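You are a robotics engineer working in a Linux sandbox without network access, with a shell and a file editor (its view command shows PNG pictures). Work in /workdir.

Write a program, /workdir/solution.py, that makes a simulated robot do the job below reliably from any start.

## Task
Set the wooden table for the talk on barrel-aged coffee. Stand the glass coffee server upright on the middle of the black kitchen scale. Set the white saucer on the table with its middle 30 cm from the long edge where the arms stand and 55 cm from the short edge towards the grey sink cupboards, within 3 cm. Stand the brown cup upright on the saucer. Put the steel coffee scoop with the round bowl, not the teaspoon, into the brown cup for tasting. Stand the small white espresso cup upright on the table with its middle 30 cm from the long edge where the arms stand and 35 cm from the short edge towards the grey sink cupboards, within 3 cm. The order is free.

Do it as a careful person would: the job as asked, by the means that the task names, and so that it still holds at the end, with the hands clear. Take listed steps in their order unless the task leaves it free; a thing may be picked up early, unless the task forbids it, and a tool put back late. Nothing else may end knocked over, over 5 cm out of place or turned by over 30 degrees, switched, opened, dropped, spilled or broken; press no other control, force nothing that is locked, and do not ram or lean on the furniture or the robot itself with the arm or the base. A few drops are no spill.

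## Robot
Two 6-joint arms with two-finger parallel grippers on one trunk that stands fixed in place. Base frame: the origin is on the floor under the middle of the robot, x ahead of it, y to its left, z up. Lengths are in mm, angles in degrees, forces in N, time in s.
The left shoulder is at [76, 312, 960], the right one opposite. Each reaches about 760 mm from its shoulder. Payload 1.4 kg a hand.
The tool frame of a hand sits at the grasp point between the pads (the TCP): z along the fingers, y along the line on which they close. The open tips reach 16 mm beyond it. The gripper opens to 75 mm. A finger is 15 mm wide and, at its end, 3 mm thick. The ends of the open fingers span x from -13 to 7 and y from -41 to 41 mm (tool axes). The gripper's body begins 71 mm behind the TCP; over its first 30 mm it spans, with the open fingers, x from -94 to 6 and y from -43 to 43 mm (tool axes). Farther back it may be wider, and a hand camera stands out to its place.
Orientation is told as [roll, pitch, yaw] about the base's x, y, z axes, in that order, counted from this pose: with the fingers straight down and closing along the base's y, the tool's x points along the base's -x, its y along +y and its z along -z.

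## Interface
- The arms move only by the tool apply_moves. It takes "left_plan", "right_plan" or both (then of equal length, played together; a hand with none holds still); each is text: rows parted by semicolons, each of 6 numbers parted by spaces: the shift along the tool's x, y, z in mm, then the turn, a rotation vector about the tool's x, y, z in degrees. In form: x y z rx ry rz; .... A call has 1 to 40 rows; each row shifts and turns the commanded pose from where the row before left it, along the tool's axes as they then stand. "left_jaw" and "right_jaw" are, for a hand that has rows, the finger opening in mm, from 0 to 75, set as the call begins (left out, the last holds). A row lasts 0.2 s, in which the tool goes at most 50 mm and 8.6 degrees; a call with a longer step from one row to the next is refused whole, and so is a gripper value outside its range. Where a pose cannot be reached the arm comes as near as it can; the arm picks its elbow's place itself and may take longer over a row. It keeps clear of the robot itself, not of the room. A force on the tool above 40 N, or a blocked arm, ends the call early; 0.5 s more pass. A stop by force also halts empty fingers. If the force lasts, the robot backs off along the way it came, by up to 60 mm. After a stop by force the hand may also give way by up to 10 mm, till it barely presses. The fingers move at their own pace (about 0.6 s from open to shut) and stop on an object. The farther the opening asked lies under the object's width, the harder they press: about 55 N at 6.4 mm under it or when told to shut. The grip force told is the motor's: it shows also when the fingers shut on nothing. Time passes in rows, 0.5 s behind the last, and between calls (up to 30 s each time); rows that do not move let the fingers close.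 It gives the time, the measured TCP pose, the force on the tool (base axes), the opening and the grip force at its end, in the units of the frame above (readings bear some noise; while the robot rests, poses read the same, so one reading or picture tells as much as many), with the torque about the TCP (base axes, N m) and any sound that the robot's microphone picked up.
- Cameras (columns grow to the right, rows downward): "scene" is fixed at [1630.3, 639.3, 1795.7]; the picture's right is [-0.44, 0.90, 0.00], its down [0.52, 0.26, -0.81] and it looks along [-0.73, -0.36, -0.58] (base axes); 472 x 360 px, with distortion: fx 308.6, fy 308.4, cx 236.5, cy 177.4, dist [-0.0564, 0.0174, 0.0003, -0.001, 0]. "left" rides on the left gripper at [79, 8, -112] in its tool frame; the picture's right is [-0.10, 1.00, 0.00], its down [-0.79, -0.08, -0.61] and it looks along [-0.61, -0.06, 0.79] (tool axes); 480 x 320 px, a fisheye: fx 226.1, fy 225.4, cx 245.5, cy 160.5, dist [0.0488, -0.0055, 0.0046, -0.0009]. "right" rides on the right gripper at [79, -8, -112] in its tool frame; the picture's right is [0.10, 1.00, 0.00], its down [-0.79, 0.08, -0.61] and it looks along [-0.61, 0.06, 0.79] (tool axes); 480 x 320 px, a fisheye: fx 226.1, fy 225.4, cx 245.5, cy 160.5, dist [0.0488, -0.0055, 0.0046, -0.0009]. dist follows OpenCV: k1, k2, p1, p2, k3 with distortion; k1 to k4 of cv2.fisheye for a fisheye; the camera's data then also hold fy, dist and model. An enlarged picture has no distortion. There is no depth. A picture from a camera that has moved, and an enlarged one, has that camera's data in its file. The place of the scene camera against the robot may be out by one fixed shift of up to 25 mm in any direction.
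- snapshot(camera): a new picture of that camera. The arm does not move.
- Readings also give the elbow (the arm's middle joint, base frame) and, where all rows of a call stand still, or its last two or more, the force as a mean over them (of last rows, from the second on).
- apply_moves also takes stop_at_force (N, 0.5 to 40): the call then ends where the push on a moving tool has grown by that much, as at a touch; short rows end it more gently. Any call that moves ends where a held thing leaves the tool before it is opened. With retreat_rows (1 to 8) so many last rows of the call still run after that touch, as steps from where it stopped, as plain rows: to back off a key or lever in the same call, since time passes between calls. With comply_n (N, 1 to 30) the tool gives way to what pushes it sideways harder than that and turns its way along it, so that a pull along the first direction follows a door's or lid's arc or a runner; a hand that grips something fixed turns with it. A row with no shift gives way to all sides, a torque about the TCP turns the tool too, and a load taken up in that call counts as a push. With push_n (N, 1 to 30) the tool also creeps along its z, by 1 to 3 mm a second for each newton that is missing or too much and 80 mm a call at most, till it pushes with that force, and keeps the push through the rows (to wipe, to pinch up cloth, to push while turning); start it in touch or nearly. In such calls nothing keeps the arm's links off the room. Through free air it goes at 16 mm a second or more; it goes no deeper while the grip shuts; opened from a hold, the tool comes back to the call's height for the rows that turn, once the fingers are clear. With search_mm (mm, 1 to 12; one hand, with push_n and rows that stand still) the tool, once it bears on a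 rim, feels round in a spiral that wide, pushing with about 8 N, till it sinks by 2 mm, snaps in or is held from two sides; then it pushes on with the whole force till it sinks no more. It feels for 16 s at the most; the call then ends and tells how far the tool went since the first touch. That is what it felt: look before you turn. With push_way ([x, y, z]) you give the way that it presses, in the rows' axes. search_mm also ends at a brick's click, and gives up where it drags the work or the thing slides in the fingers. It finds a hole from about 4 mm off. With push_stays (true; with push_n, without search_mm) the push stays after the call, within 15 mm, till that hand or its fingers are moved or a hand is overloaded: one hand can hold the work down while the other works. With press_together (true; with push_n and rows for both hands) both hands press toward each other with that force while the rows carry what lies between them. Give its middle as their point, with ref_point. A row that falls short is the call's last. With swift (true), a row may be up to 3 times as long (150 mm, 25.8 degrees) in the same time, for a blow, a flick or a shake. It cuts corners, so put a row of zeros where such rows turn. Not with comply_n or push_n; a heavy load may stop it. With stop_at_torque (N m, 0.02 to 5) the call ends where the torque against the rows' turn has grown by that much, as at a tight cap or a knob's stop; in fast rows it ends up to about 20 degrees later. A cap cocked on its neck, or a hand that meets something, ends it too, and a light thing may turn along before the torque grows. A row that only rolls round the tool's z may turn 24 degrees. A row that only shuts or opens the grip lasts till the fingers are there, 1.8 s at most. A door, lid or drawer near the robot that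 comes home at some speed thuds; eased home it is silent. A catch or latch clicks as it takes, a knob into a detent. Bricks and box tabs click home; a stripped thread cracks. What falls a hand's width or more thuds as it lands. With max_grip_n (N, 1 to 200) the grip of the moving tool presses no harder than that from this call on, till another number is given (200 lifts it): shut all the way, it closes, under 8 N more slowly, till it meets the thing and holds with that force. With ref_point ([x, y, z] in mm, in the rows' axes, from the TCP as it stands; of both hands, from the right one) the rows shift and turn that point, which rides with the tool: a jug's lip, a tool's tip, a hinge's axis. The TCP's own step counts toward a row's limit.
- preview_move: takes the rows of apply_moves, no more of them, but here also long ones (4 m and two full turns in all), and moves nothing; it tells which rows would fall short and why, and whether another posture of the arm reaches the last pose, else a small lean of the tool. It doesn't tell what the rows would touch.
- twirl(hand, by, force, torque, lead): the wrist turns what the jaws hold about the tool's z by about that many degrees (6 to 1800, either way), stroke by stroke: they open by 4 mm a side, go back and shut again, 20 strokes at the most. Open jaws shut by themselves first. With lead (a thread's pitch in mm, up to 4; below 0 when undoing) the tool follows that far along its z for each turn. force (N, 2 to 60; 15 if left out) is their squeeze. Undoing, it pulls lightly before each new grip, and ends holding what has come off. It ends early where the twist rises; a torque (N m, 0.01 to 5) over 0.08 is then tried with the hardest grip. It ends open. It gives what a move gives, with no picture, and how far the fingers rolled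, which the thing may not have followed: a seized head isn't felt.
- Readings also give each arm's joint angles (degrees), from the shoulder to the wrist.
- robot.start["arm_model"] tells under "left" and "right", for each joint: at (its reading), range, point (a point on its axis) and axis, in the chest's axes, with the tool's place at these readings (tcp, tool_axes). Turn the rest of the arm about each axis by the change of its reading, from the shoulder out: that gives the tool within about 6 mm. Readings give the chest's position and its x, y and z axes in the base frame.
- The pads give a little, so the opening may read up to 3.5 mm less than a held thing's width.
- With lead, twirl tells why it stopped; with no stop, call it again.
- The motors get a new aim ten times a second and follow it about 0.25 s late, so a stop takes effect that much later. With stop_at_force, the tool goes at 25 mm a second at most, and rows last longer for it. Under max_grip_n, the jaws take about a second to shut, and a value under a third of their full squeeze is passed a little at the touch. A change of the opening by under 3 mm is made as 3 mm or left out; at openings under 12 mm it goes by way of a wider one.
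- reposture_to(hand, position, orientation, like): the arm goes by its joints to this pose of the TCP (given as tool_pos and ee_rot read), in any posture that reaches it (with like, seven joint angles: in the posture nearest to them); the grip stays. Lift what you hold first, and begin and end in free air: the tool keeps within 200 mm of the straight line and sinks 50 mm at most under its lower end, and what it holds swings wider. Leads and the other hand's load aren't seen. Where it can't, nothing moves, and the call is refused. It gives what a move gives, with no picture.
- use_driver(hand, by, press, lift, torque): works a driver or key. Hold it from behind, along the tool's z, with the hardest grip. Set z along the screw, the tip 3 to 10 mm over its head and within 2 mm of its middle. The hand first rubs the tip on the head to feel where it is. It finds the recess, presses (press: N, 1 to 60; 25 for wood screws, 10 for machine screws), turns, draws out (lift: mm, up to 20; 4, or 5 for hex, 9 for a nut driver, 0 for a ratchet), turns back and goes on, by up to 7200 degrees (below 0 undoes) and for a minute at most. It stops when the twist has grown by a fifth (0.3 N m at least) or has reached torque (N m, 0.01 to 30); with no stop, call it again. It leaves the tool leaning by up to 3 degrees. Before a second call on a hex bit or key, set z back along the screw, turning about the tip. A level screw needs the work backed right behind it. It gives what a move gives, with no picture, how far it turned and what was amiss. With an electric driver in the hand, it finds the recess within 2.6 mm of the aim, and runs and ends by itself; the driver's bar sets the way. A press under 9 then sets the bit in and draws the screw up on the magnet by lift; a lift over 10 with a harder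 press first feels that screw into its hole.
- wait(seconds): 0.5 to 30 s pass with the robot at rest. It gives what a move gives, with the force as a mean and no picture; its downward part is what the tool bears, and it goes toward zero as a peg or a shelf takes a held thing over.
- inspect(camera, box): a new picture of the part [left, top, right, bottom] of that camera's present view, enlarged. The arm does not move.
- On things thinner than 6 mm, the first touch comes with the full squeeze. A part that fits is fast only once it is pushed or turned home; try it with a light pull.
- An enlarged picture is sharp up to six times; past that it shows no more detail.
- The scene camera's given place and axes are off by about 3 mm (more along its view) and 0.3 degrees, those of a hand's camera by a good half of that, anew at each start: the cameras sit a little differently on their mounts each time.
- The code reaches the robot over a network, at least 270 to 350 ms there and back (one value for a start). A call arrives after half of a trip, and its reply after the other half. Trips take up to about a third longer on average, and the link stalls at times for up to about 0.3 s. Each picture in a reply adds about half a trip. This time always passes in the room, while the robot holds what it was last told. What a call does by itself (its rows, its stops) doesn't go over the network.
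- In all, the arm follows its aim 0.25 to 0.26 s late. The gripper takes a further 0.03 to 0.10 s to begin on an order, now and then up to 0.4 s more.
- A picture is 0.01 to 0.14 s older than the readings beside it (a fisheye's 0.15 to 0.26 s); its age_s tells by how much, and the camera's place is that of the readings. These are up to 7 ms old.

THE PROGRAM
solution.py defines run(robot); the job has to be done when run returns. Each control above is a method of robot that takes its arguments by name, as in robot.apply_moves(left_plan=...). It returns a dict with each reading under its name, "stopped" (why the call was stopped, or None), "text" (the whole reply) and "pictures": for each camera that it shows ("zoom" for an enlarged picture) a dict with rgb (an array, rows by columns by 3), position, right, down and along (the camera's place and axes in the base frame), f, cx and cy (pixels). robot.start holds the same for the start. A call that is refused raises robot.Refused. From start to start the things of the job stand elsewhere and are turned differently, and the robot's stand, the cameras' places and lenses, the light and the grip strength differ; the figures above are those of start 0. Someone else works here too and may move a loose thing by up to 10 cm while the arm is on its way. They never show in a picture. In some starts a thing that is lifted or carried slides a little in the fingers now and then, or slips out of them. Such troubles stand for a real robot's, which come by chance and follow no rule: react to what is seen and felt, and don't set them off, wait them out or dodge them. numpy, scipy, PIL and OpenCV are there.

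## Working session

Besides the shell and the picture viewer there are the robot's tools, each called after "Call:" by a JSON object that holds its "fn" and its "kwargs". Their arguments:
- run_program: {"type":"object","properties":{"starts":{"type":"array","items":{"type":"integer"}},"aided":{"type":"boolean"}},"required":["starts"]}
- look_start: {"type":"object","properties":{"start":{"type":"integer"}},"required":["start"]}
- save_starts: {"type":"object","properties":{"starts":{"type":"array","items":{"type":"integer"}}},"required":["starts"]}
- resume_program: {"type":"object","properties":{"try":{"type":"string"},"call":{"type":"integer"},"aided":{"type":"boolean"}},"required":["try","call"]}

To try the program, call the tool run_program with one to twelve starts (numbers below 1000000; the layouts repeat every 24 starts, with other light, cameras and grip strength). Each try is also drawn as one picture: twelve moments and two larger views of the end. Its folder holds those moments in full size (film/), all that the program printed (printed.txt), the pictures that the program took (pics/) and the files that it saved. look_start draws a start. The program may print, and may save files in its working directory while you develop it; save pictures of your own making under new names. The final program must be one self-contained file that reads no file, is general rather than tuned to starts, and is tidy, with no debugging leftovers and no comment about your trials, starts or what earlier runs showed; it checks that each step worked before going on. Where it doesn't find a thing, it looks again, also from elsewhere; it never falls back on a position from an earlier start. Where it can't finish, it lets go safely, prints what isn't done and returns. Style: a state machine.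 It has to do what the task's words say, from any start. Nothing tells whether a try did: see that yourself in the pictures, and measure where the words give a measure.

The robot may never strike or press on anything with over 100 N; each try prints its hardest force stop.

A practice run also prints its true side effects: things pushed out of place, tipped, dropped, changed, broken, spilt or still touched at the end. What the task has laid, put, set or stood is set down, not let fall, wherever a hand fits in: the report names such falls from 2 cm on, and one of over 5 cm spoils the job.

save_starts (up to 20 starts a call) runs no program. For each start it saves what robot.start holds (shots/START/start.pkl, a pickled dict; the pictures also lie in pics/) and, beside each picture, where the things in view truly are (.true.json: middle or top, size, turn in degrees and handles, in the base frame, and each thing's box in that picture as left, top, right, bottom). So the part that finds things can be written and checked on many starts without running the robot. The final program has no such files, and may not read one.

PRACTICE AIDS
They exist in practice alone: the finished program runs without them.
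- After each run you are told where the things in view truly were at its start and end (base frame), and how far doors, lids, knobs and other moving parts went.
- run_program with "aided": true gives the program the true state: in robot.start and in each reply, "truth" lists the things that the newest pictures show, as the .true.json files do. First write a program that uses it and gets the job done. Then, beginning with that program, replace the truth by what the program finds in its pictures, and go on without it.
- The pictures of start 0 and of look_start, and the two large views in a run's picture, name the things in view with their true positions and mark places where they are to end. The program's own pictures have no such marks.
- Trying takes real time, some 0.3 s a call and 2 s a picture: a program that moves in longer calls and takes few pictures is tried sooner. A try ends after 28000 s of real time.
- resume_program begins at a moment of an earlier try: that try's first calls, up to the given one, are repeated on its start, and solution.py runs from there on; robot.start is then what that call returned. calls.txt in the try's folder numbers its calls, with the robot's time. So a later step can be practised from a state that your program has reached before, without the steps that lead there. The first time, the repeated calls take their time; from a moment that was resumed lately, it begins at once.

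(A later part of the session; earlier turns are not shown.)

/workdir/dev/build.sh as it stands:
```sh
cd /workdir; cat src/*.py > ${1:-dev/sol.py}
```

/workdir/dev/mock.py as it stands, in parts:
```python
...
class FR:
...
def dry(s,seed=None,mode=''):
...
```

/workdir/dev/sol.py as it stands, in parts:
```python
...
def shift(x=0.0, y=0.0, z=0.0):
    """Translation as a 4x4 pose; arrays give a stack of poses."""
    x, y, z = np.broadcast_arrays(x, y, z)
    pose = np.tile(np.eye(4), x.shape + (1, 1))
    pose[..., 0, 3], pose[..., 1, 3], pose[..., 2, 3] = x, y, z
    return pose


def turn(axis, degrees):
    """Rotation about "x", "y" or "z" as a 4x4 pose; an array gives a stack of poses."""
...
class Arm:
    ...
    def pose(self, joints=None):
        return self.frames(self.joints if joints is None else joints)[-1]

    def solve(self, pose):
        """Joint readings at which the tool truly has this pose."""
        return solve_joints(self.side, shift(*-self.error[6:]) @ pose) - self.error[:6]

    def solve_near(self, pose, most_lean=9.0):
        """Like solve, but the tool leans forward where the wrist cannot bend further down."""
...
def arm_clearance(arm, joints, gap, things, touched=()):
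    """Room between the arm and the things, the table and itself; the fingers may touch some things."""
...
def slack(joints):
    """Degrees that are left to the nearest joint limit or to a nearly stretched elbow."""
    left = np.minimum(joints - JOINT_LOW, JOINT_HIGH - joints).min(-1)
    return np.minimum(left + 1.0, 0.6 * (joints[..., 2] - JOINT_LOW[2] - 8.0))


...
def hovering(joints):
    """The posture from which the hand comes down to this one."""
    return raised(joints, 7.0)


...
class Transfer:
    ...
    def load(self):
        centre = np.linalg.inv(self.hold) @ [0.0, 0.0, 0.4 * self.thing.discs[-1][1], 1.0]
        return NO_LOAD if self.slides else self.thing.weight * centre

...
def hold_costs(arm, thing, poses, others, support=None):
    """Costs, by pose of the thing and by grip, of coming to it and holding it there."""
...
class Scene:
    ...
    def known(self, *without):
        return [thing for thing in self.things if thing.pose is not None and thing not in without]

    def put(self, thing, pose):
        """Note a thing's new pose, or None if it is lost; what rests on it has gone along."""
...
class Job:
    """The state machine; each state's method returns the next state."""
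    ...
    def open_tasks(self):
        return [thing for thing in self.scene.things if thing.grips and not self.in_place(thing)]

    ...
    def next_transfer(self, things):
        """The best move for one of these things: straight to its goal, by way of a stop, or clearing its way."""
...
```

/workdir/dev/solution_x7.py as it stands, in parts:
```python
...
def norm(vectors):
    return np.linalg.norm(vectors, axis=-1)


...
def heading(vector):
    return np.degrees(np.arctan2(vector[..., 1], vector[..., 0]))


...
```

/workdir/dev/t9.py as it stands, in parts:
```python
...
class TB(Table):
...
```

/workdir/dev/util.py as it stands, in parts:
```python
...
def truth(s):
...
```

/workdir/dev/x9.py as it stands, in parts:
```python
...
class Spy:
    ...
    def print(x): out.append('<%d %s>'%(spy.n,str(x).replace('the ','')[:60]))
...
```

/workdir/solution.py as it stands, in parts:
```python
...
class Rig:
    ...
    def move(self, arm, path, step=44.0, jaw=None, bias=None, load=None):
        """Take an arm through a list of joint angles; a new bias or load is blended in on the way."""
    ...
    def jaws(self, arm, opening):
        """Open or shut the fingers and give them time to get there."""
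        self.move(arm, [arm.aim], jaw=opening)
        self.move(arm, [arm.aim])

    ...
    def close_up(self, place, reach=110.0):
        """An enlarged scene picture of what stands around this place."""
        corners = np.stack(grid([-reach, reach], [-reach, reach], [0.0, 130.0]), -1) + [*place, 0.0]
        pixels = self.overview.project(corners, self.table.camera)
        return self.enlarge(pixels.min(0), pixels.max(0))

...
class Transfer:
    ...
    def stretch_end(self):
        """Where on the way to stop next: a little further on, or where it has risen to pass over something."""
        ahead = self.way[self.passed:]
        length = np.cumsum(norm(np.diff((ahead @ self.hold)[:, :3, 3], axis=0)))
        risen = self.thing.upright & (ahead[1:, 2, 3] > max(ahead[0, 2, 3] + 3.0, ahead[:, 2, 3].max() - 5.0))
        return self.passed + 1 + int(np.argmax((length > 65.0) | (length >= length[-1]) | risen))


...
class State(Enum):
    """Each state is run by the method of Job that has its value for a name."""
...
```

```bash
cd /workdir && ls runs/024_start64/pics | tail -60; cat dev/mk.sh dev/x7.py; grep -n "left the tool" runs/024_start64/calls.txt | cut -c1-200; cat runs/024_start54/printed.txt
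```

```text
541_right.json
541_right.png
543_right.json
543_right.png
545_right.json
545_right.png
547_right.json
547_right.png
549_zoom.json
549_zoom.png
550_zoom.json
550_zoom.png
551_zoom.json
551_zoom.png
552_zoom.json
552_zoom.png
553_zoom.json
553_zoom.png
554_zoom.json
554_zoom.png
555_zoom.json
555_zoom.png
556_zoom.json
556_zoom.png
557_zoom.json
557_zoom.png
559_left.json
559_left.png
562_left.json
562_left.png
564_left.json
564_left.png
566_left.json
566_left.png
569_right.json
569_right.png
571_right.json
571_right.png
573_right.json
573_right.png
575_right.json
575_right.png
577_zoom.json
577_zoom.png
578_zoom.json
578_zoom.png
579_zoom.json
579_zoom.png
580_zoom.json
580_zoom.png
581_zoom.json
581_zoom.png
582_zoom.json
582_zoom.png
583_zoom.json
583_zoom.png
584_zoom.json
584_zoom.png
585_zoom.json
585_zoom.png
cd /workdir; bash dev/build.sh; cat src/*.py dev/x7.py > solution.py; python3 -c "import solution"


import pickle, time
LOG=[]
from builtins import print
class Spy:
    def __init__(s,r): s.r=r;s.start=r.start;s.Refused=r.Refused;s.n=0;s.truth={};s.note(r.start);s.state=''
    def note(s,rep):
        for t in rep.get('truth') or []: s.truth[t['name']]=t
    def __getattr__(s,name):
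        def call(**k):
            rep=getattr(s.r,name)(**k);s.n+=1;s.note(rep);j=s.job;T=j.transfer
            e=dict(kind='pic' if name in('snapshot','inspect') else 'move',call=name,n=s.n,state=s.state,thing=T and T.thing.name,truth=dict(s.truth),clock=rep.get('clock'),
                arms={a.hand:dict(joints=a.joints,aim=a.aim,bias=a.bias,error=a.error,gap=a.gap,mount=a.mount,tool=a.pose()) for a in j.rig.arms},hand=T and T.arm.hand,holding=T and T.gap is not None,plan=T and dict(hold=T.hold,goal=T.goal,grip=T.grip),
                poses={t.name:t.pose for t in j.scene.things},rests={t.name:t.rests_on and t.rests_on.name for t in j.scene.things},table=j.rig.table and (j.rig.table.corner,j.rig.table.camera),cpu=time.process_time())
            if e['kind']=='pic':
                cam=list(rep['pictures'])[0];e['cam']=cam;e['shot']={k:v for k,v in rep['pictures'][cam].items() if k!='rgb'};e['tag']=s.state+' '+(e['thing'] or '')
            else: e['text']=rep['text'];e['stopped']=rep['stopped']
            LOG.append(e);return rep
        return call
def run(robot):
    global print
    spy=Spy(robot);job=spy.job=Job(spy);out=[];say=print
    def print(x): out.append('<%d %s>'%(spy.n,str(x).replace('the ','')[:60]))
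    def wrapped(name):
        f=getattr(job,name)
        def g():
            spy.state=name;r=f();T=job.transfer
            if name=='choose' and T: out.append('%s%s/%s%d'%(T.thing.name[:3],'' if (T.goal[2,3]>3 if T.thing.belongs_on else norm(T.goal[:3,3]-job.goal_point(T.thing))<1) else '*',T.arm.hand[0],T.grip))
            if name=='look_around': out.append('LOOK%s'%[len(a.sightings) for a in job.rig.arms])
            return r
        return g
    for st in State:
        if st is not State.DONE: setattr(job,st.value,wrapped(st.value))
    t0=time.process_time()
    try: job.run()
    finally:
        LOG.append(dict(LOG[-1],kind='end',state='end',poses={t.name:t.pose for t in job.scene.things}))
        pickle.dump(LOG,open('log.pkl','wb'));say(' '.join(out)[:420],'cpu %.0f'%(time.process_time()-t0));print=say
let_go: the left arm cannot reach its aim
```

```bash
cd /workdir && bash dev/build.sh; cat dev/build.sh; head -30 dev/t9.py; cat > dev/t60.py <<'EOF'
from t9 import *
import sol
st=pickle.load(open('/workdir/shots/16/start.pkl','rb'))
from mock import FR
job=Job(FR(st));rig=job.rig;sc=job.scene;tr,c=truth(16);rig.table=TB(c)
print(c,rig.table.corner)
def P(x,y,z,yaw,off): return shift(x-off*np.cos(np.radians(yaw)),y-off*np.sin(np.radians(yaw)),z)@turn('z',yaw)
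sc.put(job.scale,tr['scale']);sc.put(job.saucer,P(649,-75,0,0,0));sc.put(job.cup,P(649,-64,6,-77,13));sc.put(job.server,P(680,171,18,62,11.2))
sc.put(job.espresso,P(647,-273,0,-44,10));sc.put(job.scoop,P(556,27,0,-95,53.5))
print([t.name for t in job.open_tasks()])
t=job.scoop;others=sc.known(t)
for arm in rig.arms:
    print(arm.hand,np.round(hold_costs(arm,t,t.pose[None],others),1))
    tools=t.pose@t.grips.holds;held=arm.solve(tools);print(' slack',np.round(slack(held),0))
    ent=arm.solve_near(t.pose@t.grips.entries)
    for o in others: print(' ',o.name,np.round(arm_clearance(arm,np.stack([held,ent,hovering(ent)]),t.grips.opening,[o]).min(0)))
T=job.next_transfer([t]);print(T and (T.thing.name,T.arm.hand,T.grip,T.cost,T.goal[:3,3]))
EOF
cd dev && python3 t60.py; sed -n 330,440p ../runs/024_start64/calls.txt | tr '\n' ';'
```

```text
cd /workdir; cat src/*.py > ${1:-dev/sol.py}
from util import *
class TB(Table):
    def __init__(s,c): s.corner=c
class R:pass
def setup(s):
    r=R();r.start=pickle.load(open(f'/workdir/shots/{s}/start.pkl','rb'));arms=[Arm(r,h) for h in HANDS]
    tr,c=truth(s);things=make_things()
    for t in things:t.pose=tr[t.name]
    return arms,TB(c),things
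def upright(p,z,step=15.):
    g=shift(p[0],p[1],z)@turn('z',np.arange(0,360,step));return g,np.zeros(len(g))
def in_cup(cup):
    az,roll=grid(np.arange(0,360,15.),[-75.,-50.,-25.,0.,25.,50.,75.])
    pitch=26.-14.*np.cos(np.radians(roll))+6
    g=shift(*cup.pose[:3,3])@turn('z',az)@shift(-10,0,33)@turn('y',-pitch)@turn('x',roll)@turn('y',-9.4)@shift(z=-12)
    return g,(roll/75)**2
if __name__=='__main__':
  for s in map(int,sys.argv[1:]) if len(sys.argv)>1 else range(24):
    arms,tb,things=setup(s);scale,saucer,cup,server,esp,scoop=things;done=set();out=[];t0=time.time()
    for it in range(11):
        jobs=[]
        if server not in done: jobs.append((server,*upright(apply(scale.pose,np.array([[18.,0,0]]))[0],18.,10.),scale))
        if saucer not in done: jobs.append((saucer,*upright(tb.point(300,550),0.,7.5),None))
        elif cup not in done: jobs.append((cup,*upright(saucer.place,9.),saucer))
        elif scoop not in done: jobs.append((scoop,*in_cup(cup),cup))
        if esp not in done: jobs.append((esp,*upright(tb.point(300,350),0.),None))
        if not jobs:break
        best=None
        for fn in(best_transfer,best_relay):
            ps=[]
[ 350. -625.] [ 350. -625.]
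['brown cup', 'server', 'scoop']
left [[inf inf inf inf inf inf inf inf inf inf inf]]
 slack [-21. -13.  -9.  -9.  -9.  -9.  -9.  -9. -15. -23. -33.]
  scale [102.  94.  87.  61.  29.  -7.  17.  36.  58.  79.   0.]
  saucer [103.  89.  73.  63.  49.  30.  38.  53.  79. 102.   0.]
  brown cup [103. 101.  82.  63.  51.  33.  41.  62.  84. 106.   0.]
  server [103. 119. 115.  84.  60.  39.  53.  82. 106. 127.   0.]
  espresso cup [103. 119. 137. 157. 178. 192. 200. 191. 191. 193.   0.]
right [[inf inf inf inf inf inf inf inf inf inf inf]]
 slack [  2.  -9.  -9. -17. -26. -37. -15.  -9.  -9.  -9.   9.]
  scale [114. 118.  97.  78.  80.   0. 102.  97.  98. 108. 112.]
  saucer [-6.  6. 28. 51. 72.  0. 75. 53. 29. 17.  7.]
  brown cup [ 6. 12. 36. 63. 87.  0. 88. 66. 39. 21.  7.]
  server [135. 108. 110. 118. 130.   0. 102. 122. 127. 120. 131.]
  espresso cup [ 86. 110. 132. 149. 166.   0. 102. 122. 122.  94.  64.]
None
330 547.3 s apply_moves;331 548.3 s apply_moves;332 548.6 s snapshot;333 549.1 s inspect;334 550.8 s apply_moves;335 553.2 s apply_moves;336 553.5 s snapshot;337 554.0 s inspect;338 555.6 s apply_moves;339 557.6 s apply_moves;340 558.0 s snapshot;341 558.5 s inspect;342 560.1 s apply_moves;343 561.7 s apply_moves;344 562.0 s snapshot;345 562.6 s inspect;346 564.2 s apply_moves;347 566.6 s apply_moves;348 566.9 s snapshot;349 567.4 s inspect;350 569.0 s apply_moves;351 571.7 s apply_moves;352 572.0 s inspect;353 573.7 s apply_moves;354 575.2 s apply_moves;355 575.5 s inspect;356 577.2 s apply_moves;357 579.4 s apply_moves;358 583.0 s apply_moves;359 584.2 s apply_moves;360 585.2 s apply_moves;361 586.3 s apply_moves;362 588.5 s apply_moves;363 590.3 s apply_moves;364 595.4 s apply_moves;365 595.7 s inspect;366 596.2 s inspect;367 596.6 s inspect;368 597.1 s inspect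;369 597.6 s inspect;370 598.1 s inspect;371 598.6 s inspect;372 599.1 s inspect;373 599.6 s inspect;374 608.0 s apply_moves;375 608.3 s inspect;376 610.8 s apply_moves;377 611.8 s apply_moves;378 612.9 s apply_moves;379 613.2 s inspect;380 613.8 s snapshot;381 615.8 s apply_moves;382 616.8 s apply_moves;383 617.1 s inspect;384 617.6 s snapshot;385 619.4 s apply_moves;386 620.5 s apply_moves;387 621.5 s apply_moves;388 623.1 s apply_moves;389 624.1 s apply_moves;390 624.5 s inspect;391 627.5 s apply_moves;392 627.8 s inspect;393 629.5 s apply_moves;394 631.9 s apply_moves;395 632.2 s inspect;396 633.9 s apply_moves;397 636.6 s apply_moves;398 637.6 s reposture_to;399 638.9 s apply_moves;400 639.9 s apply_moves;401 640.9 s apply_moves;402 642.9 s apply_moves;403 644.8 s apply_moves;404 650.2 s apply_moves;405 653.8 s apply_moves;406 654.1 s snapshot;407 659.0 s apply_moves;408 659.3 s snapshot;409 662.7 s apply_moves;410 663.0 s snapshot;411 669.7 s apply_moves;412 670.0 s snapshot;413 676.1 s apply_moves;414 679.7 s apply_moves;415 680.1 s snapshot;416 684.9 s apply_moves;417 685.2 s snapshot;418 688.6 s apply_moves;419 688.9 s snapshot;420 695.7 s apply_moves;421 696.0 s snapshot;422 702.1 s apply_moves;423 702.4 s inspect;424 702.9 s inspect;425 703.4 s inspect;426 703.9 s inspect;427 704.4 s inspect;428 704.8 s inspect;429 705.3 s inspect;430 705.8 s inspect;431 706.3 s inspect;432 719.3 s apply_moves;433 719.6 s inspect;434 722.0 s apply_moves;435 723.0 s apply_moves;436 723.4 s inspect;437 723.9 s snapshot;438 725.9 s apply_moves;439 726.9 s apply_moves;440 727.9 s apply_moves;
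```

```bash
cd /workdir && cat dev/util.py | head -40; cat > dev/t61.py <<'EOF'
# end states + scoop ways for all layouts
from mock import *
import mock,sol
out={}
for s in map(int,sys.argv[2:]):
    ways=[]
    orig=Job.approach
    def ap(self):
        T=self.transfer
        ways.append((T.thing.name,T.way.copy(),{t.name:(t.pose.copy(),t.rests_on and t.rests_on.name) for t in self.scene.things}))
        return orig(self)
    Job.approach=ap
    job=dry(s);Job.approach=orig
    out[s]=ways
pickle.dump(out,open(sys.argv[1],'wb'))
EOF
cd dev && (OMP_NUM_THREADS=1 python3 t61.py w0.pkl $(seq 0 11) > w0.txt & OMP_NUM_THREADS=1 python3 t61.py w1.pkl $(seq 12 23) > w1.txt; wait); cat w0.txt w1.txt
```

```text
import sys;sys.path.insert(0,'/workdir/dev')
from sol import *
import pickle,json,glob,time
np.set_printoptions(precision=1,suppress=True,linewidth=170)
def truth(s):
    th={}
    for c in ['scene','left','right']:
        for t in json.load(open(f'/workdir/shots/{s%24}/pics/000_{c}.true.json'))['things']: th.setdefault(t['name'],t)
    o={}
    def P(n,off,dy):
        t=th[n];c=t.get('centre',t.get('top'));return shift(c[0],c[1])@turn('z',t['yaw']+dy)@shift(off)
    o['saucer']=P('saucer',0,0);o['brown cup']=P('coffee cup',-13,180);o['espresso cup']=P('espresso cup',-10,180)
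    o['server']=P('coffee server',-11.2,180);o['scoop']=P('coffee scoop',-53.5,0);o['scale']=P('kitchen scale pan',-18,90)
    return o,np.array(th['tasting table']['top'][:2])-[500,600]
class Fake:
    def __init__(s,d): s.d=d;s.start=d['start'];s.tiles=list(d['tiles']);s.hands=list(d['hands'])
    def snapshot(s,camera): return {'pictures':{camera:s.d['over'] if camera=='scene' else s.hands.pop(0)[1]}}
def replay(f):
    d=pickle.load(open(f,'rb'));rig=Rig(Fake(d))
    def scan(): return [Picture(t,rig.table.camera) for t in d['tiles']]
    rig.scan=scan;tiles=rig.find_table();hands=[rig.look(rig.arms[k%2]) for k in range(4)]
    return rig,tiles,hands
def draw(p,things,gamma=.8):
    im=(255*(p.shot['rgb']/255.)**gamma).astype(np.uint8).copy()
    for t,T in things:
        pts=[ring(r,z,AROUND) for r,z in t.discs[-1:]]+([t.handle[0]] if t.handle else [])+([oblong(110,85,18,0)] if t.faces else [])
        for u,v in p.project(apply(T,np.vstack(pts))):
            if abs(u)<2000 and abs(v)<2000: cv2.circle(im,(int(round(u)),int(round(v))),1,(0,255,0),-1)
    c,_=cv2.findContours((p.visible<.5).astype(np.uint8),cv2.RETR_LIST,cv2.CHAIN_APPROX_NONE);cv2.drawContours(im,c,-1,(255,0,255),1)
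    return im
def sheet(ims,n,f='/workdir/dev/m.png',k=1.):
    h=max(i.shape[0] for i in ims);w=max(i.shape[1] for i in ims);M=np.zeros(((len(ims)+n-1)//n*h,n*w,3),np.uint8)
    for j,i in enumerate(ims): M[j//n*h:j//n*h+i.shape[0],j%n*w:j%n*w+i.shape[1]]=i
    cv2.imwrite(f,cv2.resize(M,None,fx=k,fy=k,interpolation=cv2.INTER_AREA)[:,:,::-1])
0 None OK  esp/l146(0.0,h13) ser/l21(2.1,h42) sau/l38(0.5,h17) bro/l104(0.2,h39) sco/l8(0.4,h96) 6s
1 None OK  esp/r57(0.0,h13) ser/l11(1.1,h43) sau/l9(0.1,h17) bro/r93(0.2,h39) sco/l2(1.4,h103) 6s
2 None OK  esp/r3(0.0,h13) ser/l9(1.5,h42) sau/l42(0.6,h17) bro/l134(0.2,h39) sco/l6(2.7,h100) 5s
3 None OK  esp/r33(0.0,h13) ser*/l6(1.6,h0) ser/l19(1.3,h46) sau/l9(0.0,h17) bro/l143(0.4,h39) sco/l3(1.5,h100) 4s
4 None OK  esp/r21(0.0,h13) ser/l19(1.4,h43) sau/l91(0.3,h17) bro/r88(0.3,h39) sco/l1(1.2,h103) 6s
5 None OK  esp/r147(0.0,h13) ser/l9(1.9,h43) sau/l5(0.1,h17) bro/l173(0.4,h39) sco/l3(1.0,h100) 6s
6 None OK  esp/r183(0.0,h13) ser/l11(1.0,h42) sau/l83(0.0,h17) bro/l185(0.4,h39) sco/l1(0.7,h100) 6s
7 None OK  esp/r107(0.2,h13) ser/l15(2.3,h42) sau/r24(0.3,h20) bro/r35(0.4,h39) sco*/l7(1.3,h17) sco/r10(0.9,h100) 5s
8 None OK  esp/r69(0.0,h13) ser/r7(2.4,h42) sau/l71(0.1,h17) bro/r99(0.2,h39) sco/l2(1.4,h103) 6s
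9 None OK  esp/r81(0.0,h13) ser*/l6(1.6,h0) ser/l19(1.0,h43) sau/l10(0.2,h17) bro/r142(0.3,h39) sco/l2(1.4,h103) 4s
10 None OK  esp/r57(0.0,h13) ser/l11(1.0,h42) sau/l29(0.1,h17) bro/r64(0.3,h39) sco/l2(1.4,h103) 6s
11 None OK  esp/r111(0.0,h13) sau/l5(0.1,h17) bro/l68(0.2,h39) ser/l11(0.9,h42) sco*/l4(0.6,h21) sco/l2(0.4,h95) 9s
12 None OK  esp/r28(0.1,h13) ser*/l4(1.4,h0) ser/l19(1.1,h42) sau/l57(0.0,h17) bro/l148(0.3,h39) sco/l8(0.8,h100) 5s
13 None OK  esp/r142(0.1,h13) ser/l19(1.2,h43) sau/l50(0.2,h17) bro/l136(0.3,h39) sco/l2(0.6,h100) 6s
14 None OK  esp/r136(0.1,h13) ser/l9(1.4,h42) bro*/r194(0.6,h17) sau/r73(0.0,h17) bro/r23(0.4,h39) sco/l2(1.4,h103) 6s
15 None OK  esp/r134(0.0,h13) ser/l11(1.1,h42) sau/l94(0.2,h17) bro/l177(0.2,h39) sco/l8(0.8,h100) 5s
16 None OK  esp/r57(0.0,h13) ser*/r19(1.2,h29) ser/l19(1.0,h42) sau/l90(0.0,h17) bro/r94(0.3,h39) sco/r9(0.8,h100) 5s
17 None OK  esp/r3(0.0,h13) ser/l14(3.3,h42) sau/l84(0.1,h17) bro/l44(0.2,h39) sco/l3(0.6,h95) 4s
18 None OK  esp/r195(0.0,h13) ser*/l5(1.3,h0) ser/l11(1.2,h42) sau/l62(0.6,h17) bro/l8(0.2,h39) sco*/l5(0.4,h18) sco/l2(0.5,h96) 5s
19 None OK  esp/r2(0.0,h13) ser/l19(1.1,h42) sau/l91(0.0,h17) bro/r3(0.2,h39) sco/l3(1.5,h100) 5s
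20 None OK  esp/r153(0.0,h13) ser/l11(1.4,h45) sau/l68(0.2,h17) bro/l65(0.4,h39) sco/l7(1.0,h100) 5s
21 None OK  esp/r129(0.0,h13) ser/l19(1.0,h42) sau/l3(0.2,h17) bro/l95(0.4,h39) sco/l2(0.7,h100) 5s
22 None OK  esp/r45(0.0,h13) ser/l19(1.2,h46) sau/l0(0.2,h17) bro/l65(0.4,h39) sco/l8(0.7,h100) 6s
23 None OK  esp/r74(0.0,h13) ser*/r1(1.5,h0) ser/l19(1.2,h43) sau/l1(0.1,h17) bro/r86(0.2,h39) sco/l3(2.2,h103) 5s
```

```bash
cd /workdir/dev && python3 - <<'EOF'
from util import *
W={**pickle.load(open('w0.pkl','rb')),**pickle.load(open('w1.pkl','rb'))}
for s in (0,1,2,5,16):
    n,way,sc=W[s][-1];cup=sc['brown cup'][0][:2,3]
    print(s,n)
    for T in way[::2]:
        b=T@[0,0,12,1];print('  bowl',(b[:2]-cup).round(),'r %.0f'%norm(b[:2]-cup),'z %.0f'%b[2],'yaw %.0f'%heading(T[:,0]),'pitch %.0f'%np.degrees(np.arcsin(T[2,0])),'roll %.0f'%np.degrees(np.arcsin(T[2,1])))
EOF
```

```text
0 scoop
  bowl [-213.  349.] r 409 z 30 yaw -85 pitch 0 roll -0
  bowl [-184.  331.] r 379 z 31 yaw -88 pitch 2 roll 3
  bowl [-157.  310.] r 348 z 32 yaw -90 pitch 4 roll 6
  bowl [-132.  288.] r 316 z 45 yaw -93 pitch 6 roll 8
  bowl [-107.  263.] r 284 z 53 yaw -96 pitch 8 roll 11
  bowl [-85. 236.] r 251 z 59 yaw -100 pitch 10 roll 14
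  bowl [-64. 208.] r 217 z 59 yaw -103 pitch 12 roll 16
  bowl [-45. 178.] r 183 z 56 yaw -107 pitch 14 roll 19
  bowl [-29. 146.] r 149 z 57 yaw -111 pitch 16 roll 21
  bowl [-15. 113.] r 114 z 62 yaw -115 pitch 18 roll 24
  bowl [-3. 79.] r 79 z 98 yaw -119 pitch 19 roll 26
  bowl [ 6. 44.] r 45 z 105 yaw -123 pitch 21 roll 29
  bowl [12.  9.] r 15 z 105 yaw -128 pitch 23 roll 31
1 scoop
  bowl [-225.  422.] r 478 z 30 yaw 77 pitch 0 roll -0
  bowl [-229.  397.] r 458 z 32 yaw 62 pitch 3 roll -6
  bowl [-230.  374.] r 439 z 34 yaw 47 pitch 8 roll -11
  bowl [-226.  353.] r 419 z 36 yaw 33 pitch 15 roll -14
  bowl [-216.  331.] r 395 z 37 yaw 18 pitch 23 roll -15
  bowl [-198.  307.] r 365 z 49 yaw 3 pitch 32 roll -12
  bowl [-174.  278.] r 327 z 55 yaw -14 pitch 40 roll -7
  bowl [-145.  242.] r 282 z 55 yaw -34 pitch 48 roll 0
  bowl [-115.  199.] r 230 z 39 yaw -58 pitch 53 roll 10
  bowl [-88. 148.] r 172 z 40 yaw -86 pitch 54 roll 20
  bowl [-58.  97.] r 113 z 66 yaw -112 pitch 50 roll 32
  bowl [-23.  50.] r 55 z 105 yaw -131 pitch 41 roll 45
  bowl [7. 7.] r 10 z 105 yaw -146 pitch 30 roll 58
2 scoop
  bowl [-147.  429.] r 453 z 30 yaw 124 pitch 0 roll -2
  bowl [-139.  397.] r 420 z 31 yaw 122 pitch 4 roll -4
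  bowl [-128.  364.] r 386 z 33 yaw 120 pitch 8 roll -6
  bowl [-110.  333.] r 350 z 54 yaw 118 pitch 12 roll -9
  bowl [-89. 301.] r 314 z 59 yaw 116 pitch 16 roll -12
  bowl [-69. 267.] r 276 z 60 yaw 115 pitch 19 roll -15
  bowl [-51. 231.] r 237 z 60 yaw 114 pitch 22 roll -19
  bowl [-34. 194.] r 197 z 50 yaw 113 pitch 24 roll -22
  bowl [-20. 155.] r 157 z 38 yaw 113 pitch 26 roll -27
  bowl [ -9. 115.] r 116 z 52 yaw 113 pitch 28 roll -31
  bowl [-1. 74.] r 74 z 106 yaw 113 pitch 29 roll -35
  bowl [ 3. 32.] r 33 z 106 yaw 113 pitch 29 roll -40
  bowl [  3. -10.] r 10 z 106 yaw 113 pitch 29 roll -45
5 scoop
  bowl [-286.  422.] r 510 z 30 yaw 47 pitch 0 roll -0
  bowl [-266.  410.] r 489 z 31 yaw 34 pitch 3 roll -2
  bowl [-242.  398.] r 466 z 32 yaw 22 pitch 7 roll -4
  bowl [-216.  383.] r 440 z 33 yaw 9 pitch 11 roll -4
  bowl [-188.  366.] r 411 z 34 yaw -4 pitch 16 roll -3
  bowl [-156.  343.] r 377 z 35 yaw -17 pitch 21 roll -1
  bowl [-124.  315.] r 339 z 41 yaw -31 pitch 26 roll 3
  bowl [-91. 280.] r 295 z 41 yaw -46 pitch 30 roll 7
  bowl [-61. 239.] r 246 z 38 yaw -62 pitch 33 roll 13
  bowl [-34. 190.] r 193 z 39 yaw -79 pitch 35 roll 20
  bowl [-12. 134.] r 135 z 44 yaw -96 pitch 35 roll 28
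  bowl [ 1. 73.] r 73 z 106 yaw -113 pitch 33 roll 36
  bowl [5. 9.] r 10 z 106 yaw -128 pitch 29 roll 45
16 scoop
  bowl [-197.  298.] r 357 z 30 yaw -141 pitch -0 roll -0
  bowl [-174.  282.] r 331 z 31 yaw -137 pitch -1 roll 5
  bowl [-151.  264.] r 305 z 33 yaw -134 pitch -1 roll 10
  bowl [-130.  245.] r 278 z 44 yaw -131 pitch -1 roll 15
  bowl [-110.  225.] r 250 z 52 yaw -127 pitch 0 roll 20
  bowl [-91. 203.] r 222 z 58 yaw -124 pitch 2 roll 25
  bowl [-74. 179.] r 194 z 59 yaw -122 pitch 4 roll 29
  bowl [-57. 154.] r 165 z 57 yaw -119 pitch 7 roll 34
  bowl [-42. 128.] r 135 z 38 yaw -118 pitch 11 roll 38
  bowl [-29. 100.] r 104 z 93 yaw -116 pitch 15 roll 41
  bowl [-17.  71.] r 73 z 104 yaw -115 pitch 19 roll 43
  bowl [-6. 41.] r 42 z 106 yaw -114 pitch 24 roll 45
  bowl [ 3. 10.] r 10 z 106 yaw -113 pitch 29 roll 45
```

```bash
cd /workdir && cat > dev/x11.py <<'EOF'


DROPS=3
_carry=Job.carry
def carry(self):
    T=self.transfer;arm=T.arm
    if T.thing is self.scoop and not T.returning and T.goal[2,3]>3:
        if not hasattr(self,'rng'):
            self.rng=np.random.default_rng(int(abs(self.rig.overview.pose[0,3])*100)+SEED);self.drops=0;self.plan_for=None
        if self.plan_for is not T:
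            self.plan_for=T;self.at=int(self.rng.integers(LOW,24))
        if self.drops<DROPS and T.stretch_end()>=self.at:
            self.drops+=1
            self.rig.move(arm,arm.solve_near(T.way[T.passed+1:self.at+1]@T.hold),step=12.0);T.passed=self.at
            P=arm.pose()@np.linalg.inv(T.hold);b=P@[0,0,12,1]
            print('DROP r%.0f z%.0f p%.0f r%.0f'%(norm(b[:2]-self.cup.place),b[2],np.degrees(np.arcsin(P[2,0])),np.degrees(np.arcsin(P[2,1]))))
            self.rig.move(arm,[arm.aim],jaw=arm.gap+7);self.rig.jaws(arm,0.)
            self.rig.close_up(b[:2],150.)
            return State.WATCH
    return _carry(self)
Job.carry=carry
SEED,LOW=0,6
EOF
cp solution.py dev/clean_v1.py; cat src/*.py dev/x7.py dev/x11.py > solution.py; python3 -c "import solution"; sed -i 's/\[:420\]/[:700]/' dev/x7.py; cat src/*.py dev/x7.py dev/x11.py > solution.py
```

```text
(no output)
```

Call:
{"fn": "run_program", "kwargs": {"starts": [0,1,2,4,5,6,8,10,13,15,17,19], "aided": true}}

```text
start 0: the program ran to its end; ended at 872 s after 481 calls; force stops 0; side effects: none; picture: runs/025_start0/film.png
truly, at the start (base frame, mm): coffee server middle [457.0, 378.0, 960.0], turned 91.0 degrees; kitchen scale pan top [638.0, 556.0, 918.0], turned -90.0 degrees; saucer middle [687.0, 304.0, 910.0], turned -152.0 degrees; tasting table top [800.0, 325.0, 900.0], turned -90.0 degrees; coffee cup middle [384.0, 213.0, 929.0], turned -113.0 degrees; espresso cup middle [467.0, 3.0, 922.0], turned 54.0 degrees; coffee scoop middle [392.0, 571.0, 912.0], turned -85.0 degrees; server lid middle [457.0, 389.0, 1017.0], turned 91.0 degrees; kitchen scale middle [620.0, 556.0, 909.0], turned -90.0 degrees
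truly, at the end (base frame, mm): coffee server middle [636.0, 540.0, 978.0], turned 113.0 degrees; saucer middle [601.0, 277.0, 910.0], turned -172.0 degrees; tasting table top [800.0, 325.0, 900.0], turned -90.0 degrees; coffee cup middle [613.0, 284.0, 935.0], turned -110.0 degrees; espresso cup middle [596.0, 66.0, 922.0], turned 49.0 degrees; coffee scoop middle [557.0, 237.0, 955.0], turned 51.0 degrees
truly, parts that move: kitchen scale tare button slides from 0 (shut) to 2 (open) mm: -0 at the start, -0 to -0 on the way, -0 at the end
LOOK[4, 4] esp/l135 ser/l21 sau/l92 bro/l2 <192 brown cup is not before hand> LOOK[8, 7] bro/l80 sco/l9 <281 carry: stopped in row 8 (left hand): held thing left tool; c> LOOK[12, 11] sco/l1 <336 DROP r162 z40 p43 r-5> <340 watch: scoop is not in fingers> LOOK[16, 15] sco/l3 <396 DROP r87 z90 p22 r-18> <400 watch: scoop is not in fingers> LOOK[20, 18] LOOK[24, 22] LOOK[28, 26] <481 not done: scoop was not found> cpu 127

start 1: the program ran to its end; ended at 638 s after 388 calls; force stops 0; side effects: none; picture: runs/025_start1/film.png
truly, at the start (base frame, mm): coffee server middle [442.0, 1.0, 960.0], turned -90.0 degrees; kitchen scale pan top [630.0, 170.0, 918.0], turned -90.0 degrees; saucer middle [649.0, -47.0, 910.0], turned -43.0 degrees; tasting table top [850.0, -125.0, 900.0], turned -90.0 degrees; coffee cup middle [397.0, -186.0, 929.0], turned -96.0 degrees; espresso cup middle [432.0, -486.0, 922.0], turned -56.0 degrees; coffee scoop middle [437.0, 299.0, 912.0], turned 77.0 degrees; kitchen scale tare button middle [526.0, 115.0, 919.0], slid to -0.0 (shut 0.0, open 2.0); kitchen scale middle [612.0, 170.0, 909.0], turned -90.0 degrees; server lid middle [442.0, -10.0, 1017.0],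 turned -90.0 degrees
truly, at the end (base frame, mm): coffee server middle [641.0, 185.0, 978.0], turned -109.0 degrees; saucer middle [648.0, -172.0, 910.0], turned -74.0 degrees; tasting table top [850.0, -125.0, 900.0], turned -90.0 degrees; coffee cup middle [653.0, -158.0, 935.0], turned -98.0 degrees; espresso cup middle [647.0, -368.0, 922.0], turned -55.0 degrees; coffee scoop middle [533.0, 91.0, 921.0], turned -1.0 degrees
truly, parts that move: kitchen scale tare button slides from 0 (shut) to 2 (open) mm: -0 at the start, -0 to -0 on the way, -0 at the end
LOOK[3, 3] esp/r57 ser/l11 sau/l93 bro/r93 sco/l2 <291 DROP r330 z65 p40 r-14> <295 watch: scoop is not in fingers> LOOK[7, 7] LOOK[11, 10] LOOK[13, 13] <388 not done: scoop was not found> cpu 103

start 2: the program ran to its end; ended at 863 s after 456 calls; force stops 1, the hardest at 40 N; side effects: none; picture: runs/025_start2/film.png
truly, at the start (base frame, mm): coffee server middle [387.0, 324.0, 960.0], turned -2.0 degrees; kitchen scale pan top [638.0, 484.0, 918.0], turned -90.0 degrees; saucer middle [680.0, 216.0, 910.0], turned -156.0 degrees; tasting table top [800.0, 225.0, 900.0], turned -90.0 degrees; coffee cup middle [368.0, 149.0, 929.0], turned 64.0 degrees; espresso cup middle [509.0, -73.0, 922.0], turned -95.0 degrees; coffee scoop middle [423.0, 648.0, 912.0], turned 124.0 degrees; server lid middle [398.0, 324.0, 1017.0], turned -2.0 degrees; kitchen scale tare button middle [534.0, 429.0, 919.0], slid to -0.0 (shut 0.0, open 2.0)
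truly, at the end (base frame, mm): coffee server middle [630.0, 489.0, 978.0], turned -53.0 degrees; saucer middle [595.0, 173.0, 910.0], turned 174.0 degrees; tasting table top [800.0, 225.0, 900.0], turned -90.0 degrees; coffee cup middle [595.0, 160.0, 935.0], turned 67.0 degrees; espresso cup middle [608.0, -19.0, 922.0], turned -96.0 degrees; coffee scoop middle [518.0, 247.0, 907.0], turned 18.0 degrees
truly, parts that move: kitchen scale tare button slides from 0 (shut) to 2 (open) mm: -0 at the start, -0 to -0 on the way, -0 at the end
LOOK[4, 3] esp/r15 ser/l9 sau/l0 <138 grasp: stopped in row 3 (left hand): force on tool passed it> LOOK[8, 6] sau/l90 bro/l134 sco*/l5 sco/l2 <316 DROP r300 z35 p19 r-11> <320 watch: scoop is not in fingers> LOOK[12, 10] sco/l3 <374 DROP r56 z108 p27 r-16> <378 watch: scoop is not in fingers> LOOK[16, 14] LOOK[20, 17] LOOK[24, 21] <456 not done: scoop was not found> cpu 124

start 4: the program ran to its end; ended at 622 s after 348 calls; force stops 0; side effects: none; picture: runs/025_start4/film.png
truly, at the start (base frame, mm): coffee server middle [416.0, 98.0, 960.0], turned -4.0 degrees; kitchen scale pan top [644.0, 270.0, 918.0], turned -90.0 degrees; saucer middle [667.0, 69.0, 910.0], turned 8.0 degrees; tasting table top [850.0, -25.0, 900.0], turned -90.0 degrees; coffee cup middle [435.0, -61.0, 929.0], turned 157.0 degrees; espresso cup middle [506.0, -285.0, 922.0], turned -19.0 degrees; coffee scoop middle [404.0, 272.0, 912.0], turned 117.0 degrees; server lid middle [427.0, 97.0, 1017.0], turned -4.0 degrees; kitchen scale middle [626.0, 270.0, 909.0], turned -90.0 degrees
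truly, at the end (base frame, mm): coffee server middle [630.0, 261.0, 978.0], turned 43.0 degrees; saucer middle [647.0, -73.0, 910.0], turned -37.0 degrees; tasting table top [850.0, -25.0, 900.0], turned -90.0 degrees; coffee cup middle [657.0, -77.0, 935.0], turned 159.0 degrees; espresso cup middle [649.0, -273.0, 922.0], turned -27.0 degrees; coffee scoop middle [617.0, -9.0, 923.0], turned -146.0 degrees
truly, parts that move: kitchen scale tare button slides from 0 (shut) to 2 (open) mm: -0 at the start, -0 to -0 on the way, -0 at the end
LOOK[4, 4] esp/r9 ser/l19 sau/l93 bro/r88 sco/l7 <263 DROP r107 z87 p-3 r45> <267 watch: scoop is not in fingers> LOOK[7, 8] LOOK[9, 11] LOOK[12, 15] <348 not done: scoop was not found> cpu 97

start 5: the program ran to its end; ended at 1471 s after 762 calls; force stops 0; side effects: none; picture: runs/025_start5/film.png
truly, at the start (base frame, mm): coffee server middle [449.0, 249.0, 960.0], turned -139.0 degrees; kitchen scale pan top [688.0, 430.0, 918.0], turned -90.0 degrees; saucer middle [707.0, 231.0, 910.0], turned -16.0 degrees; tasting table top [850.0, 75.0, 900.0], turned -90.0 degrees; coffee cup middle [409.0, -28.0, 929.0], turned 11.0 degrees; espresso cup middle [510.0, -269.0, 922.0], turned 86.0 degrees; coffee scoop middle [400.0, 486.0, 912.0], turned 47.0 degrees; server lid middle [441.0, 242.0, 1017.0], turned -138.0 degrees
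truly, at the end (base frame, mm): coffee server middle [554.0, 283.0, 960.0], turned -111.0 degrees; kitchen scale pan top [688.0, 430.0, 918.0], turned -90.0 degrees; saucer middle [707.0, 231.0, 910.0], turned -16.0 degrees; tasting table top [850.0, 75.0, 900.0], turned -90.0 degrees; coffee cup middle [409.0, -28.0, 929.0], turned 11.0 degrees; espresso cup middle [656.0, -185.0, 922.0], turned 83.0 degrees; coffee scoop middle [400.0, 486.0, 912.0], turned 47.0 degrees
truly, parts that move: kitchen scale tare button slides from 0 (shut) to 2 (open) mm: -0 at the start, -0 to -0 on the way, -0 at the end
LOOK[4, 4] esp/r135 ser/l9 <107 scoop has been moved> LOOK[8, 8] ser/l11 <177 scoop has been moved> LOOK[12, 12] ser/l11 <251 scoop has been moved> LOOK[16, 16] ser/l11 <323 scoop has been moved> LOOK[20, 20] ser/l11 <396 scoop has been moved> LOOK[24, 24] ser/l11 <467 scoop has been moved> LOOK[28, 28] ser/l11 <542 scoop has been moved> LOOK[32, 32] ser/l11 <612 scoop has been moved> LOOK[36, 36] ser/l11 <681 scoop has been moved> LOOK[40, 40] LOOK[44, 44] LOOK[48, 48] <762 not done: saucer is not in its place> <762 not done: brown cup is not in its place> <762 not done: server is not in its place> <762 not done: scoop is not in its place> cpu 197

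start 6: the program ran to its end; ended at 901 s after 506 calls; force stops 1, the hardest at 40 N; side effects: none; picture: runs/025_start6/film.png
truly, at the start (base frame, mm): coffee server middle [500.0, 119.0, 960.0], turned -90.0 degrees; kitchen scale pan top [688.0, 288.0, 918.0], turned -90.0 degrees; saucer middle [711.0, -18.0, 910.0], turned 23.0 degrees; tasting table top [850.0, 75.0, 900.0], turned -90.0 degrees; coffee cup middle [440.0, -91.0, 929.0], turned -3.0 degrees; espresso cup middle [610.0, -315.0, 922.0], turned 53.0 degrees; coffee scoop middle [469.0, 379.0, 912.0], turned 132.0 degrees; server lid middle [500.0, 108.0, 1017.0], turned -90.0 degrees; kitchen scale middle [670.0, 288.0, 909.0], turned -90.0 degrees
truly, at the end (base frame, mm): coffee server middle [693.0, 300.0, 978.0], turned -103.0 degrees; saucer middle [648.0, 26.0, 910.0], turned 31.0 degrees; tasting table top [850.0, 75.0, 900.0], turned -90.0 degrees; coffee cup middle [643.0, 27.0, 935.0], turned -4.0 degrees; espresso cup middle [649.0, -182.0, 922.0], turned 57.0 degrees; coffee scoop middle [522.0, 182.0, 920.0], turned 33.0 degrees
truly, parts that move: kitchen scale tare button slides from 0 (shut) to 2 (open) mm: -0 at the start, -0 to -0 on the way, -0 at the end
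LOOK[4, 4] esp/r171 <48 espresso cup is not before hand> LOOK[8, 8] ser/l11 sau/l89 <149 grasp: stopped in row 5 (left hand): force on tool passed it> LOOK[12, 12] sau/l87 bro/l161 esp/r147 sco/l1 <343 DROP r282 z60 p8 r-13> <347 watch: scoop is not in fingers> LOOK[16, 15] sco/l2 <406 DROP r264 z37 p19 r-17> <410 watch: scoop is not in fingers> LOOK[20, 18] LOOK[23, 21] LOOK[27, 24] <506 not done: scoop is not in its place> cpu 171

start 8: the program ran to its end; ended at 631 s after 361 calls; force stops 0; side effects: none; picture: runs/025_start8/film.png
truly, at the start (base frame, mm): coffee server middle [461.0, -3.0, 960.0], turned -3.0 degrees; kitchen scale pan top [616.0, 170.0, 918.0], turned -90.0 degrees; saucer middle [692.0, -104.0, 910.0], turned 69.0 degrees; tasting table top [850.0, -125.0, 900.0], turned -90.0 degrees; coffee cup middle [424.0, -167.0, 929.0], turned 138.0 degrees; espresso cup middle [415.0, -489.0, 922.0], turned -74.0 degrees; coffee scoop middle [379.0, 187.0, 912.0], turned 92.0 degrees; kitchen scale tare button middle [512.0, 115.0, 919.0], slid to -0.0 (shut 0.0, open 2.0); kitchen scale middle [598.0, 170.0, 909.0], turned -90.0 degrees; server lid middle [472.0, -4.0, 1017.0], turned -3.0 degrees
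truly, at the end (base frame, mm): coffee server middle [601.0, 171.0, 978.0], turned 0.0 degrees; kitchen scale pan top [616.0, 170.0, 918.0], turned -90.0 degrees; saucer middle [656.0, -176.0, 910.0], turned 39.0 degrees; tasting table top [850.0, -125.0, 900.0], turned -90.0 degrees; coffee cup middle [669.0, -184.0, 935.0], turned 140.0 degrees; espresso cup middle [652.0, -366.0, 922.0], turned -72.0 degrees; coffee scoop middle [685.0, -146.0, 963.0], turned 50.0 degrees
truly, parts that move: kitchen scale tare button slides from 0 (shut) to 2 (open) mm: -0 at the start, -0 to -0 on the way, -0 at the end
LOOK[3, 4] esp/r45 ser/r9 sau/l89 bro/r178 sco/l2 <264 DROP r11 z105 p31 r-57> <268 watch: scoop is not in fingers> LOOK[7, 8] LOOK[11, 12] LOOK[15, 15] <361 not done: scoop is not in its place> cpu 115

start 10: the program ran to its end; ended at 615 s after 338 calls; force stops 0; side effects: none; picture: runs/025_start10/film.png
truly, at the start (base frame, mm): coffee server middle [426.0, 101.0, 960.0], turned -90.0 degrees; kitchen scale pan top [614.0, 270.0, 918.0], turned -90.0 degrees; saucer middle [729.0, 95.0, 910.0], turned -93.0 degrees; tasting table top [850.0, -25.0, 900.0], turned -90.0 degrees; coffee cup middle [421.0, -132.0, 929.0], turned -176.0 degrees; espresso cup middle [500.0, -401.0, 922.0], turned -91.0 degrees; coffee scoop middle [425.0, 363.0, 912.0], turned 64.0 degrees; server lid middle [426.0, 90.0, 1017.0], turned -90.0 degrees; kitchen scale middle [596.0, 270.0, 909.0], turned -90.0 degrees
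truly, at the end (base frame, mm): coffee server middle [618.0, 285.0, 978.0], turned -114.0 degrees; kitchen scale pan top [614.0, 270.0, 918.0], turned -90.0 degrees; saucer middle [646.0, -71.0, 910.0], turned -138.0 degrees; tasting table top [850.0, -25.0, 900.0], turned -90.0 degrees; coffee cup middle [661.0, -74.0, 935.0], turned 180.0 degrees; espresso cup middle [658.0, -265.0, 922.0], turned -92.0 degrees; coffee scoop middle [477.0, 264.0, 921.0], turned 28.0 degrees
truly, parts that move: kitchen scale tare button slides from 0 (shut) to 2 (open) mm: -0 at the start, -0 to -0 on the way, -0 at the end
LOOK[4, 4] esp/r69 ser/l11 sau/l3 bro/r155 sco/l2 <253 DROP r408 z67 p16 r-16> <257 watch: scoop is not in fingers> LOOK[7, 8] LOOK[10, 11] LOOK[13, 15] <338 not done: scoop is not in its place> cpu 101

start 13: the program ran to its end; ended at 584 s after 321 calls; force stops 0; side effects: none; picture: runs/025_start13/film.png
truly, at the start (base frame, mm): coffee server middle [496.0, 257.0, 960.0], turned 14.0 degrees; kitchen scale pan top [722.0, 470.0, 918.0], turned -90.0 degrees; saucer middle [726.0, 275.0, 910.0], turned 179.0 degrees; tasting table top [850.0, 175.0, 900.0], turned -90.0 degrees; coffee cup middle [440.0, 92.0, 929.0], turned 72.0 degrees; espresso cup middle [638.0, -149.0, 922.0], turned -125.0 degrees; coffee scoop middle [403.0, 510.0, 912.0], turned 137.0 degrees; server lid middle [507.0, 260.0, 1017.0], turned 14.0 degrees; kitchen scale tare button middle [618.0, 415.0, 919.0], slid to -0.0 (shut 0.0, open 2.0); kitchen scale middle [704.0, 470.0, 909.0], turned -90.0 degrees
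truly, at the end (base frame, mm): coffee server middle [722.0, 461.0, 978.0], turned 47.0 degrees; kitchen scale pan top [722.0, 470.0, 918.0], turned -90.0 degrees; saucer middle [650.0, 126.0, 910.0], turned 112.0 degrees; tasting table top [850.0, 175.0, 900.0], turned -90.0 degrees; coffee cup middle [649.0, 117.0, 935.0], turned 72.0 degrees; espresso cup middle [664.0, -65.0, 922.0], turned -120.0 degrees; coffee scoop middle [582.0, 215.0, 921.0], turned -70.0 degrees
truly, parts that move: kitchen scale tare button slides from 0 (shut) to 2 (open) mm: -0 at the start, -0 to -0 on the way, -0 at the end
LOOK[4, 4] esp/r28 ser/l19 sau/l2 bro/l123 sco/l2 <242 DROP r186 z41 p46 r9> <246 watch: scoop is not in fingers> LOOK[8, 8] LOOK[12, 12] LOOK[16, 16] <321 not done: scoop is not in its place> cpu 95

start 15: the program ran to its end; ended at 610 s after 346 calls; force stops 0; side effects: none; picture: runs/025_start15/film.png
truly, at the start (base frame, mm): coffee server middle [370.0, 268.0, 960.0], turned -29.0 degrees; kitchen scale pan top [610.0, 420.0, 918.0], turned -90.0 degrees; saucer middle [683.0, 179.0, 910.0], turned 0.0 degrees; tasting table top [800.0, 125.0, 900.0], turned -90.0 degrees; coffee cup middle [391.0, 53.0, 929.0], turned 139.0 degrees; espresso cup middle [362.0, -257.0, 922.0], turned 108.0 degrees; coffee scoop middle [371.0, 502.0, 912.0], turned -120.0 degrees; server lid middle [380.0, 263.0, 1017.0], turned -29.0 degrees; kitchen scale tare button middle [506.0, 365.0, 919.0], slid to -0.0 (shut 0.0, open 2.0); kitchen scale middle [592.0, 420.0, 909.0], turned -90.0 degrees
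truly, at the end (base frame, mm): coffee server middle [595.0, 429.0, 978.0], turned -50.0 degrees; kitchen scale pan top [610.0, 420.0, 918.0], turned -90.0 degrees; saucer middle [603.0, 72.0, 910.0], turned -52.0 degrees; tasting table top [800.0, 125.0, 900.0], turned -90.0 degrees; coffee cup middle [617.0, 63.0, 935.0], turned 141.0 degrees; espresso cup middle [605.0, -136.0, 922.0], turned 107.0 degrees; coffee scoop middle [572.0, 109.0, 931.0], turned -127.0 degrees
truly, parts that move: kitchen scale tare button slides from 0 (shut) to 2 (open) mm: -0 at the start, -0 to -0 on the way, -0 at the end
LOOK[4, 4] esp/r200 ser/l11 sau/l94 bro/l63 sco/l8 <258 DROP r98 z89 p21 r42> <262 watch: scoop is not in fingers> LOOK[8, 8] LOOK[12, 12] LOOK[16, 16] <346 not done: scoop was not found> cpu 110

start 17: the program ran to its end; ended at 618 s after 357 calls; force stops 0; side effects: none; picture: runs/025_start17/film.png
truly, at the start (base frame, mm): coffee server middle [450.0, 421.0, 960.0], turned -90.0 degrees; kitchen scale pan top [638.0, 590.0, 918.0], turned -90.0 degrees; saucer middle [746.0, 347.0, 910.0], turned 37.0 degrees; tasting table top [800.0, 225.0, 900.0], turned -90.0 degrees; coffee cup middle [395.0, 207.0, 929.0], turned -69.0 degrees; espresso cup middle [345.0, 4.0, 922.0], turned -74.0 degrees; coffee scoop middle [390.0, 576.0, 912.0], turned 46.0 degrees; server lid middle [450.0, 410.0, 1017.0], turned -90.0 degrees
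truly, at the end (base frame, mm): coffee server middle [622.0, 586.0, 978.0], turned 2.0 degrees; saucer middle [602.0, 180.0, 910.0], turned 53.0 degrees; tasting table top [800.0, 225.0, 900.0], turned -90.0 degrees; coffee cup middle [600.0, 188.0, 935.0], turned -70.0 degrees; espresso cup middle [604.0, -14.0, 922.0], turned -81.0 degrees; coffee scoop middle [573.0, 230.0, 955.0], turned -48.0 degrees
truly, parts that move: kitchen scale tare button slides from 0 (shut) to 2 (open) mm: -0 at the start, -0 to -0 on the way, -0 at the end
LOOK[4, 4] esp/r81 sau/l9 bro/l44 ser/l13 sco/l3 <272 DROP r78 z110 p27 r18> <276 watch: scoop is not in fingers> LOOK[8, 8] LOOK[12, 12] LOOK[16, 16] <357 not done: scoop was not found> cpu 103

start 19: the program ran to its end; ended at 1030 s after 566 calls; force stops 0; side effects: none; picture: runs/025_start19/film.png
truly, at the start (base frame, mm): coffee server middle [421.0, -20.0, 960.0], turned 88.0 degrees; kitchen scale pan top [638.0, 163.0, 918.0], turned -90.0 degrees; saucer middle [685.0, -143.0, 910.0], turned -11.0 degrees; tasting table top [800.0, -75.0, 900.0], turned -90.0 degrees; coffee cup middle [434.0, -248.0, 929.0], turned -100.0 degrees; espresso cup middle [544.0, -407.0, 922.0], turned -80.0 degrees; coffee scoop middle [444.0, 193.0, 912.0], turned 71.0 degrees; server lid middle [421.0, -9.0, 1017.0], turned 88.0 degrees; kitchen scale middle [620.0, 163.0, 909.0], turned -90.0 degrees
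truly, at the end (base frame, mm): coffee server middle [626.0, 163.0, 978.0], turned 4.0 degrees; kitchen scale pan top [638.0, 163.0, 918.0], turned -90.0 degrees; saucer middle [597.0, -124.0, 910.0], turned -10.0 degrees; tasting table top [800.0, -75.0, 900.0], turned -90.0 degrees; coffee cup middle [606.0, -117.0, 935.0], turned -104.0 degrees; espresso cup middle [601.0, -318.0, 922.0], turned -84.0 degrees; coffee scoop middle [592.0, -162.0, 961.0], turned -108.0 degrees
truly, parts that move: kitchen scale tare button slides from 0 (shut) to 2 (open) mm: -0 at the start, -0 to -0 on the way, -0 at the end
LOOK[4, 4] esp/r2 LOOK[8, 8] ser/l19 sau/l88 bro/r105 sco/l2 <286 DROP r271 z66 p26 r-22> <290 watch: scoop is not in fingers> LOOK[11, 12] LOOK[14, 16] sco*/l5 sco/r10 <409 DROP r229 z63 p5 r-10> <413 watch: scoop is not in fingers> LOOK[18, 20] sco/r8 <450 scoop is not before hand> LOOK[21, 24] sco/r9 <504 DROP r28 z103 p25 r41> <508 watch: scoop is not in fingers> LOOK[24, 28] LOOK[28, 32] <566 not done: scoop was not found> cpu 165
```

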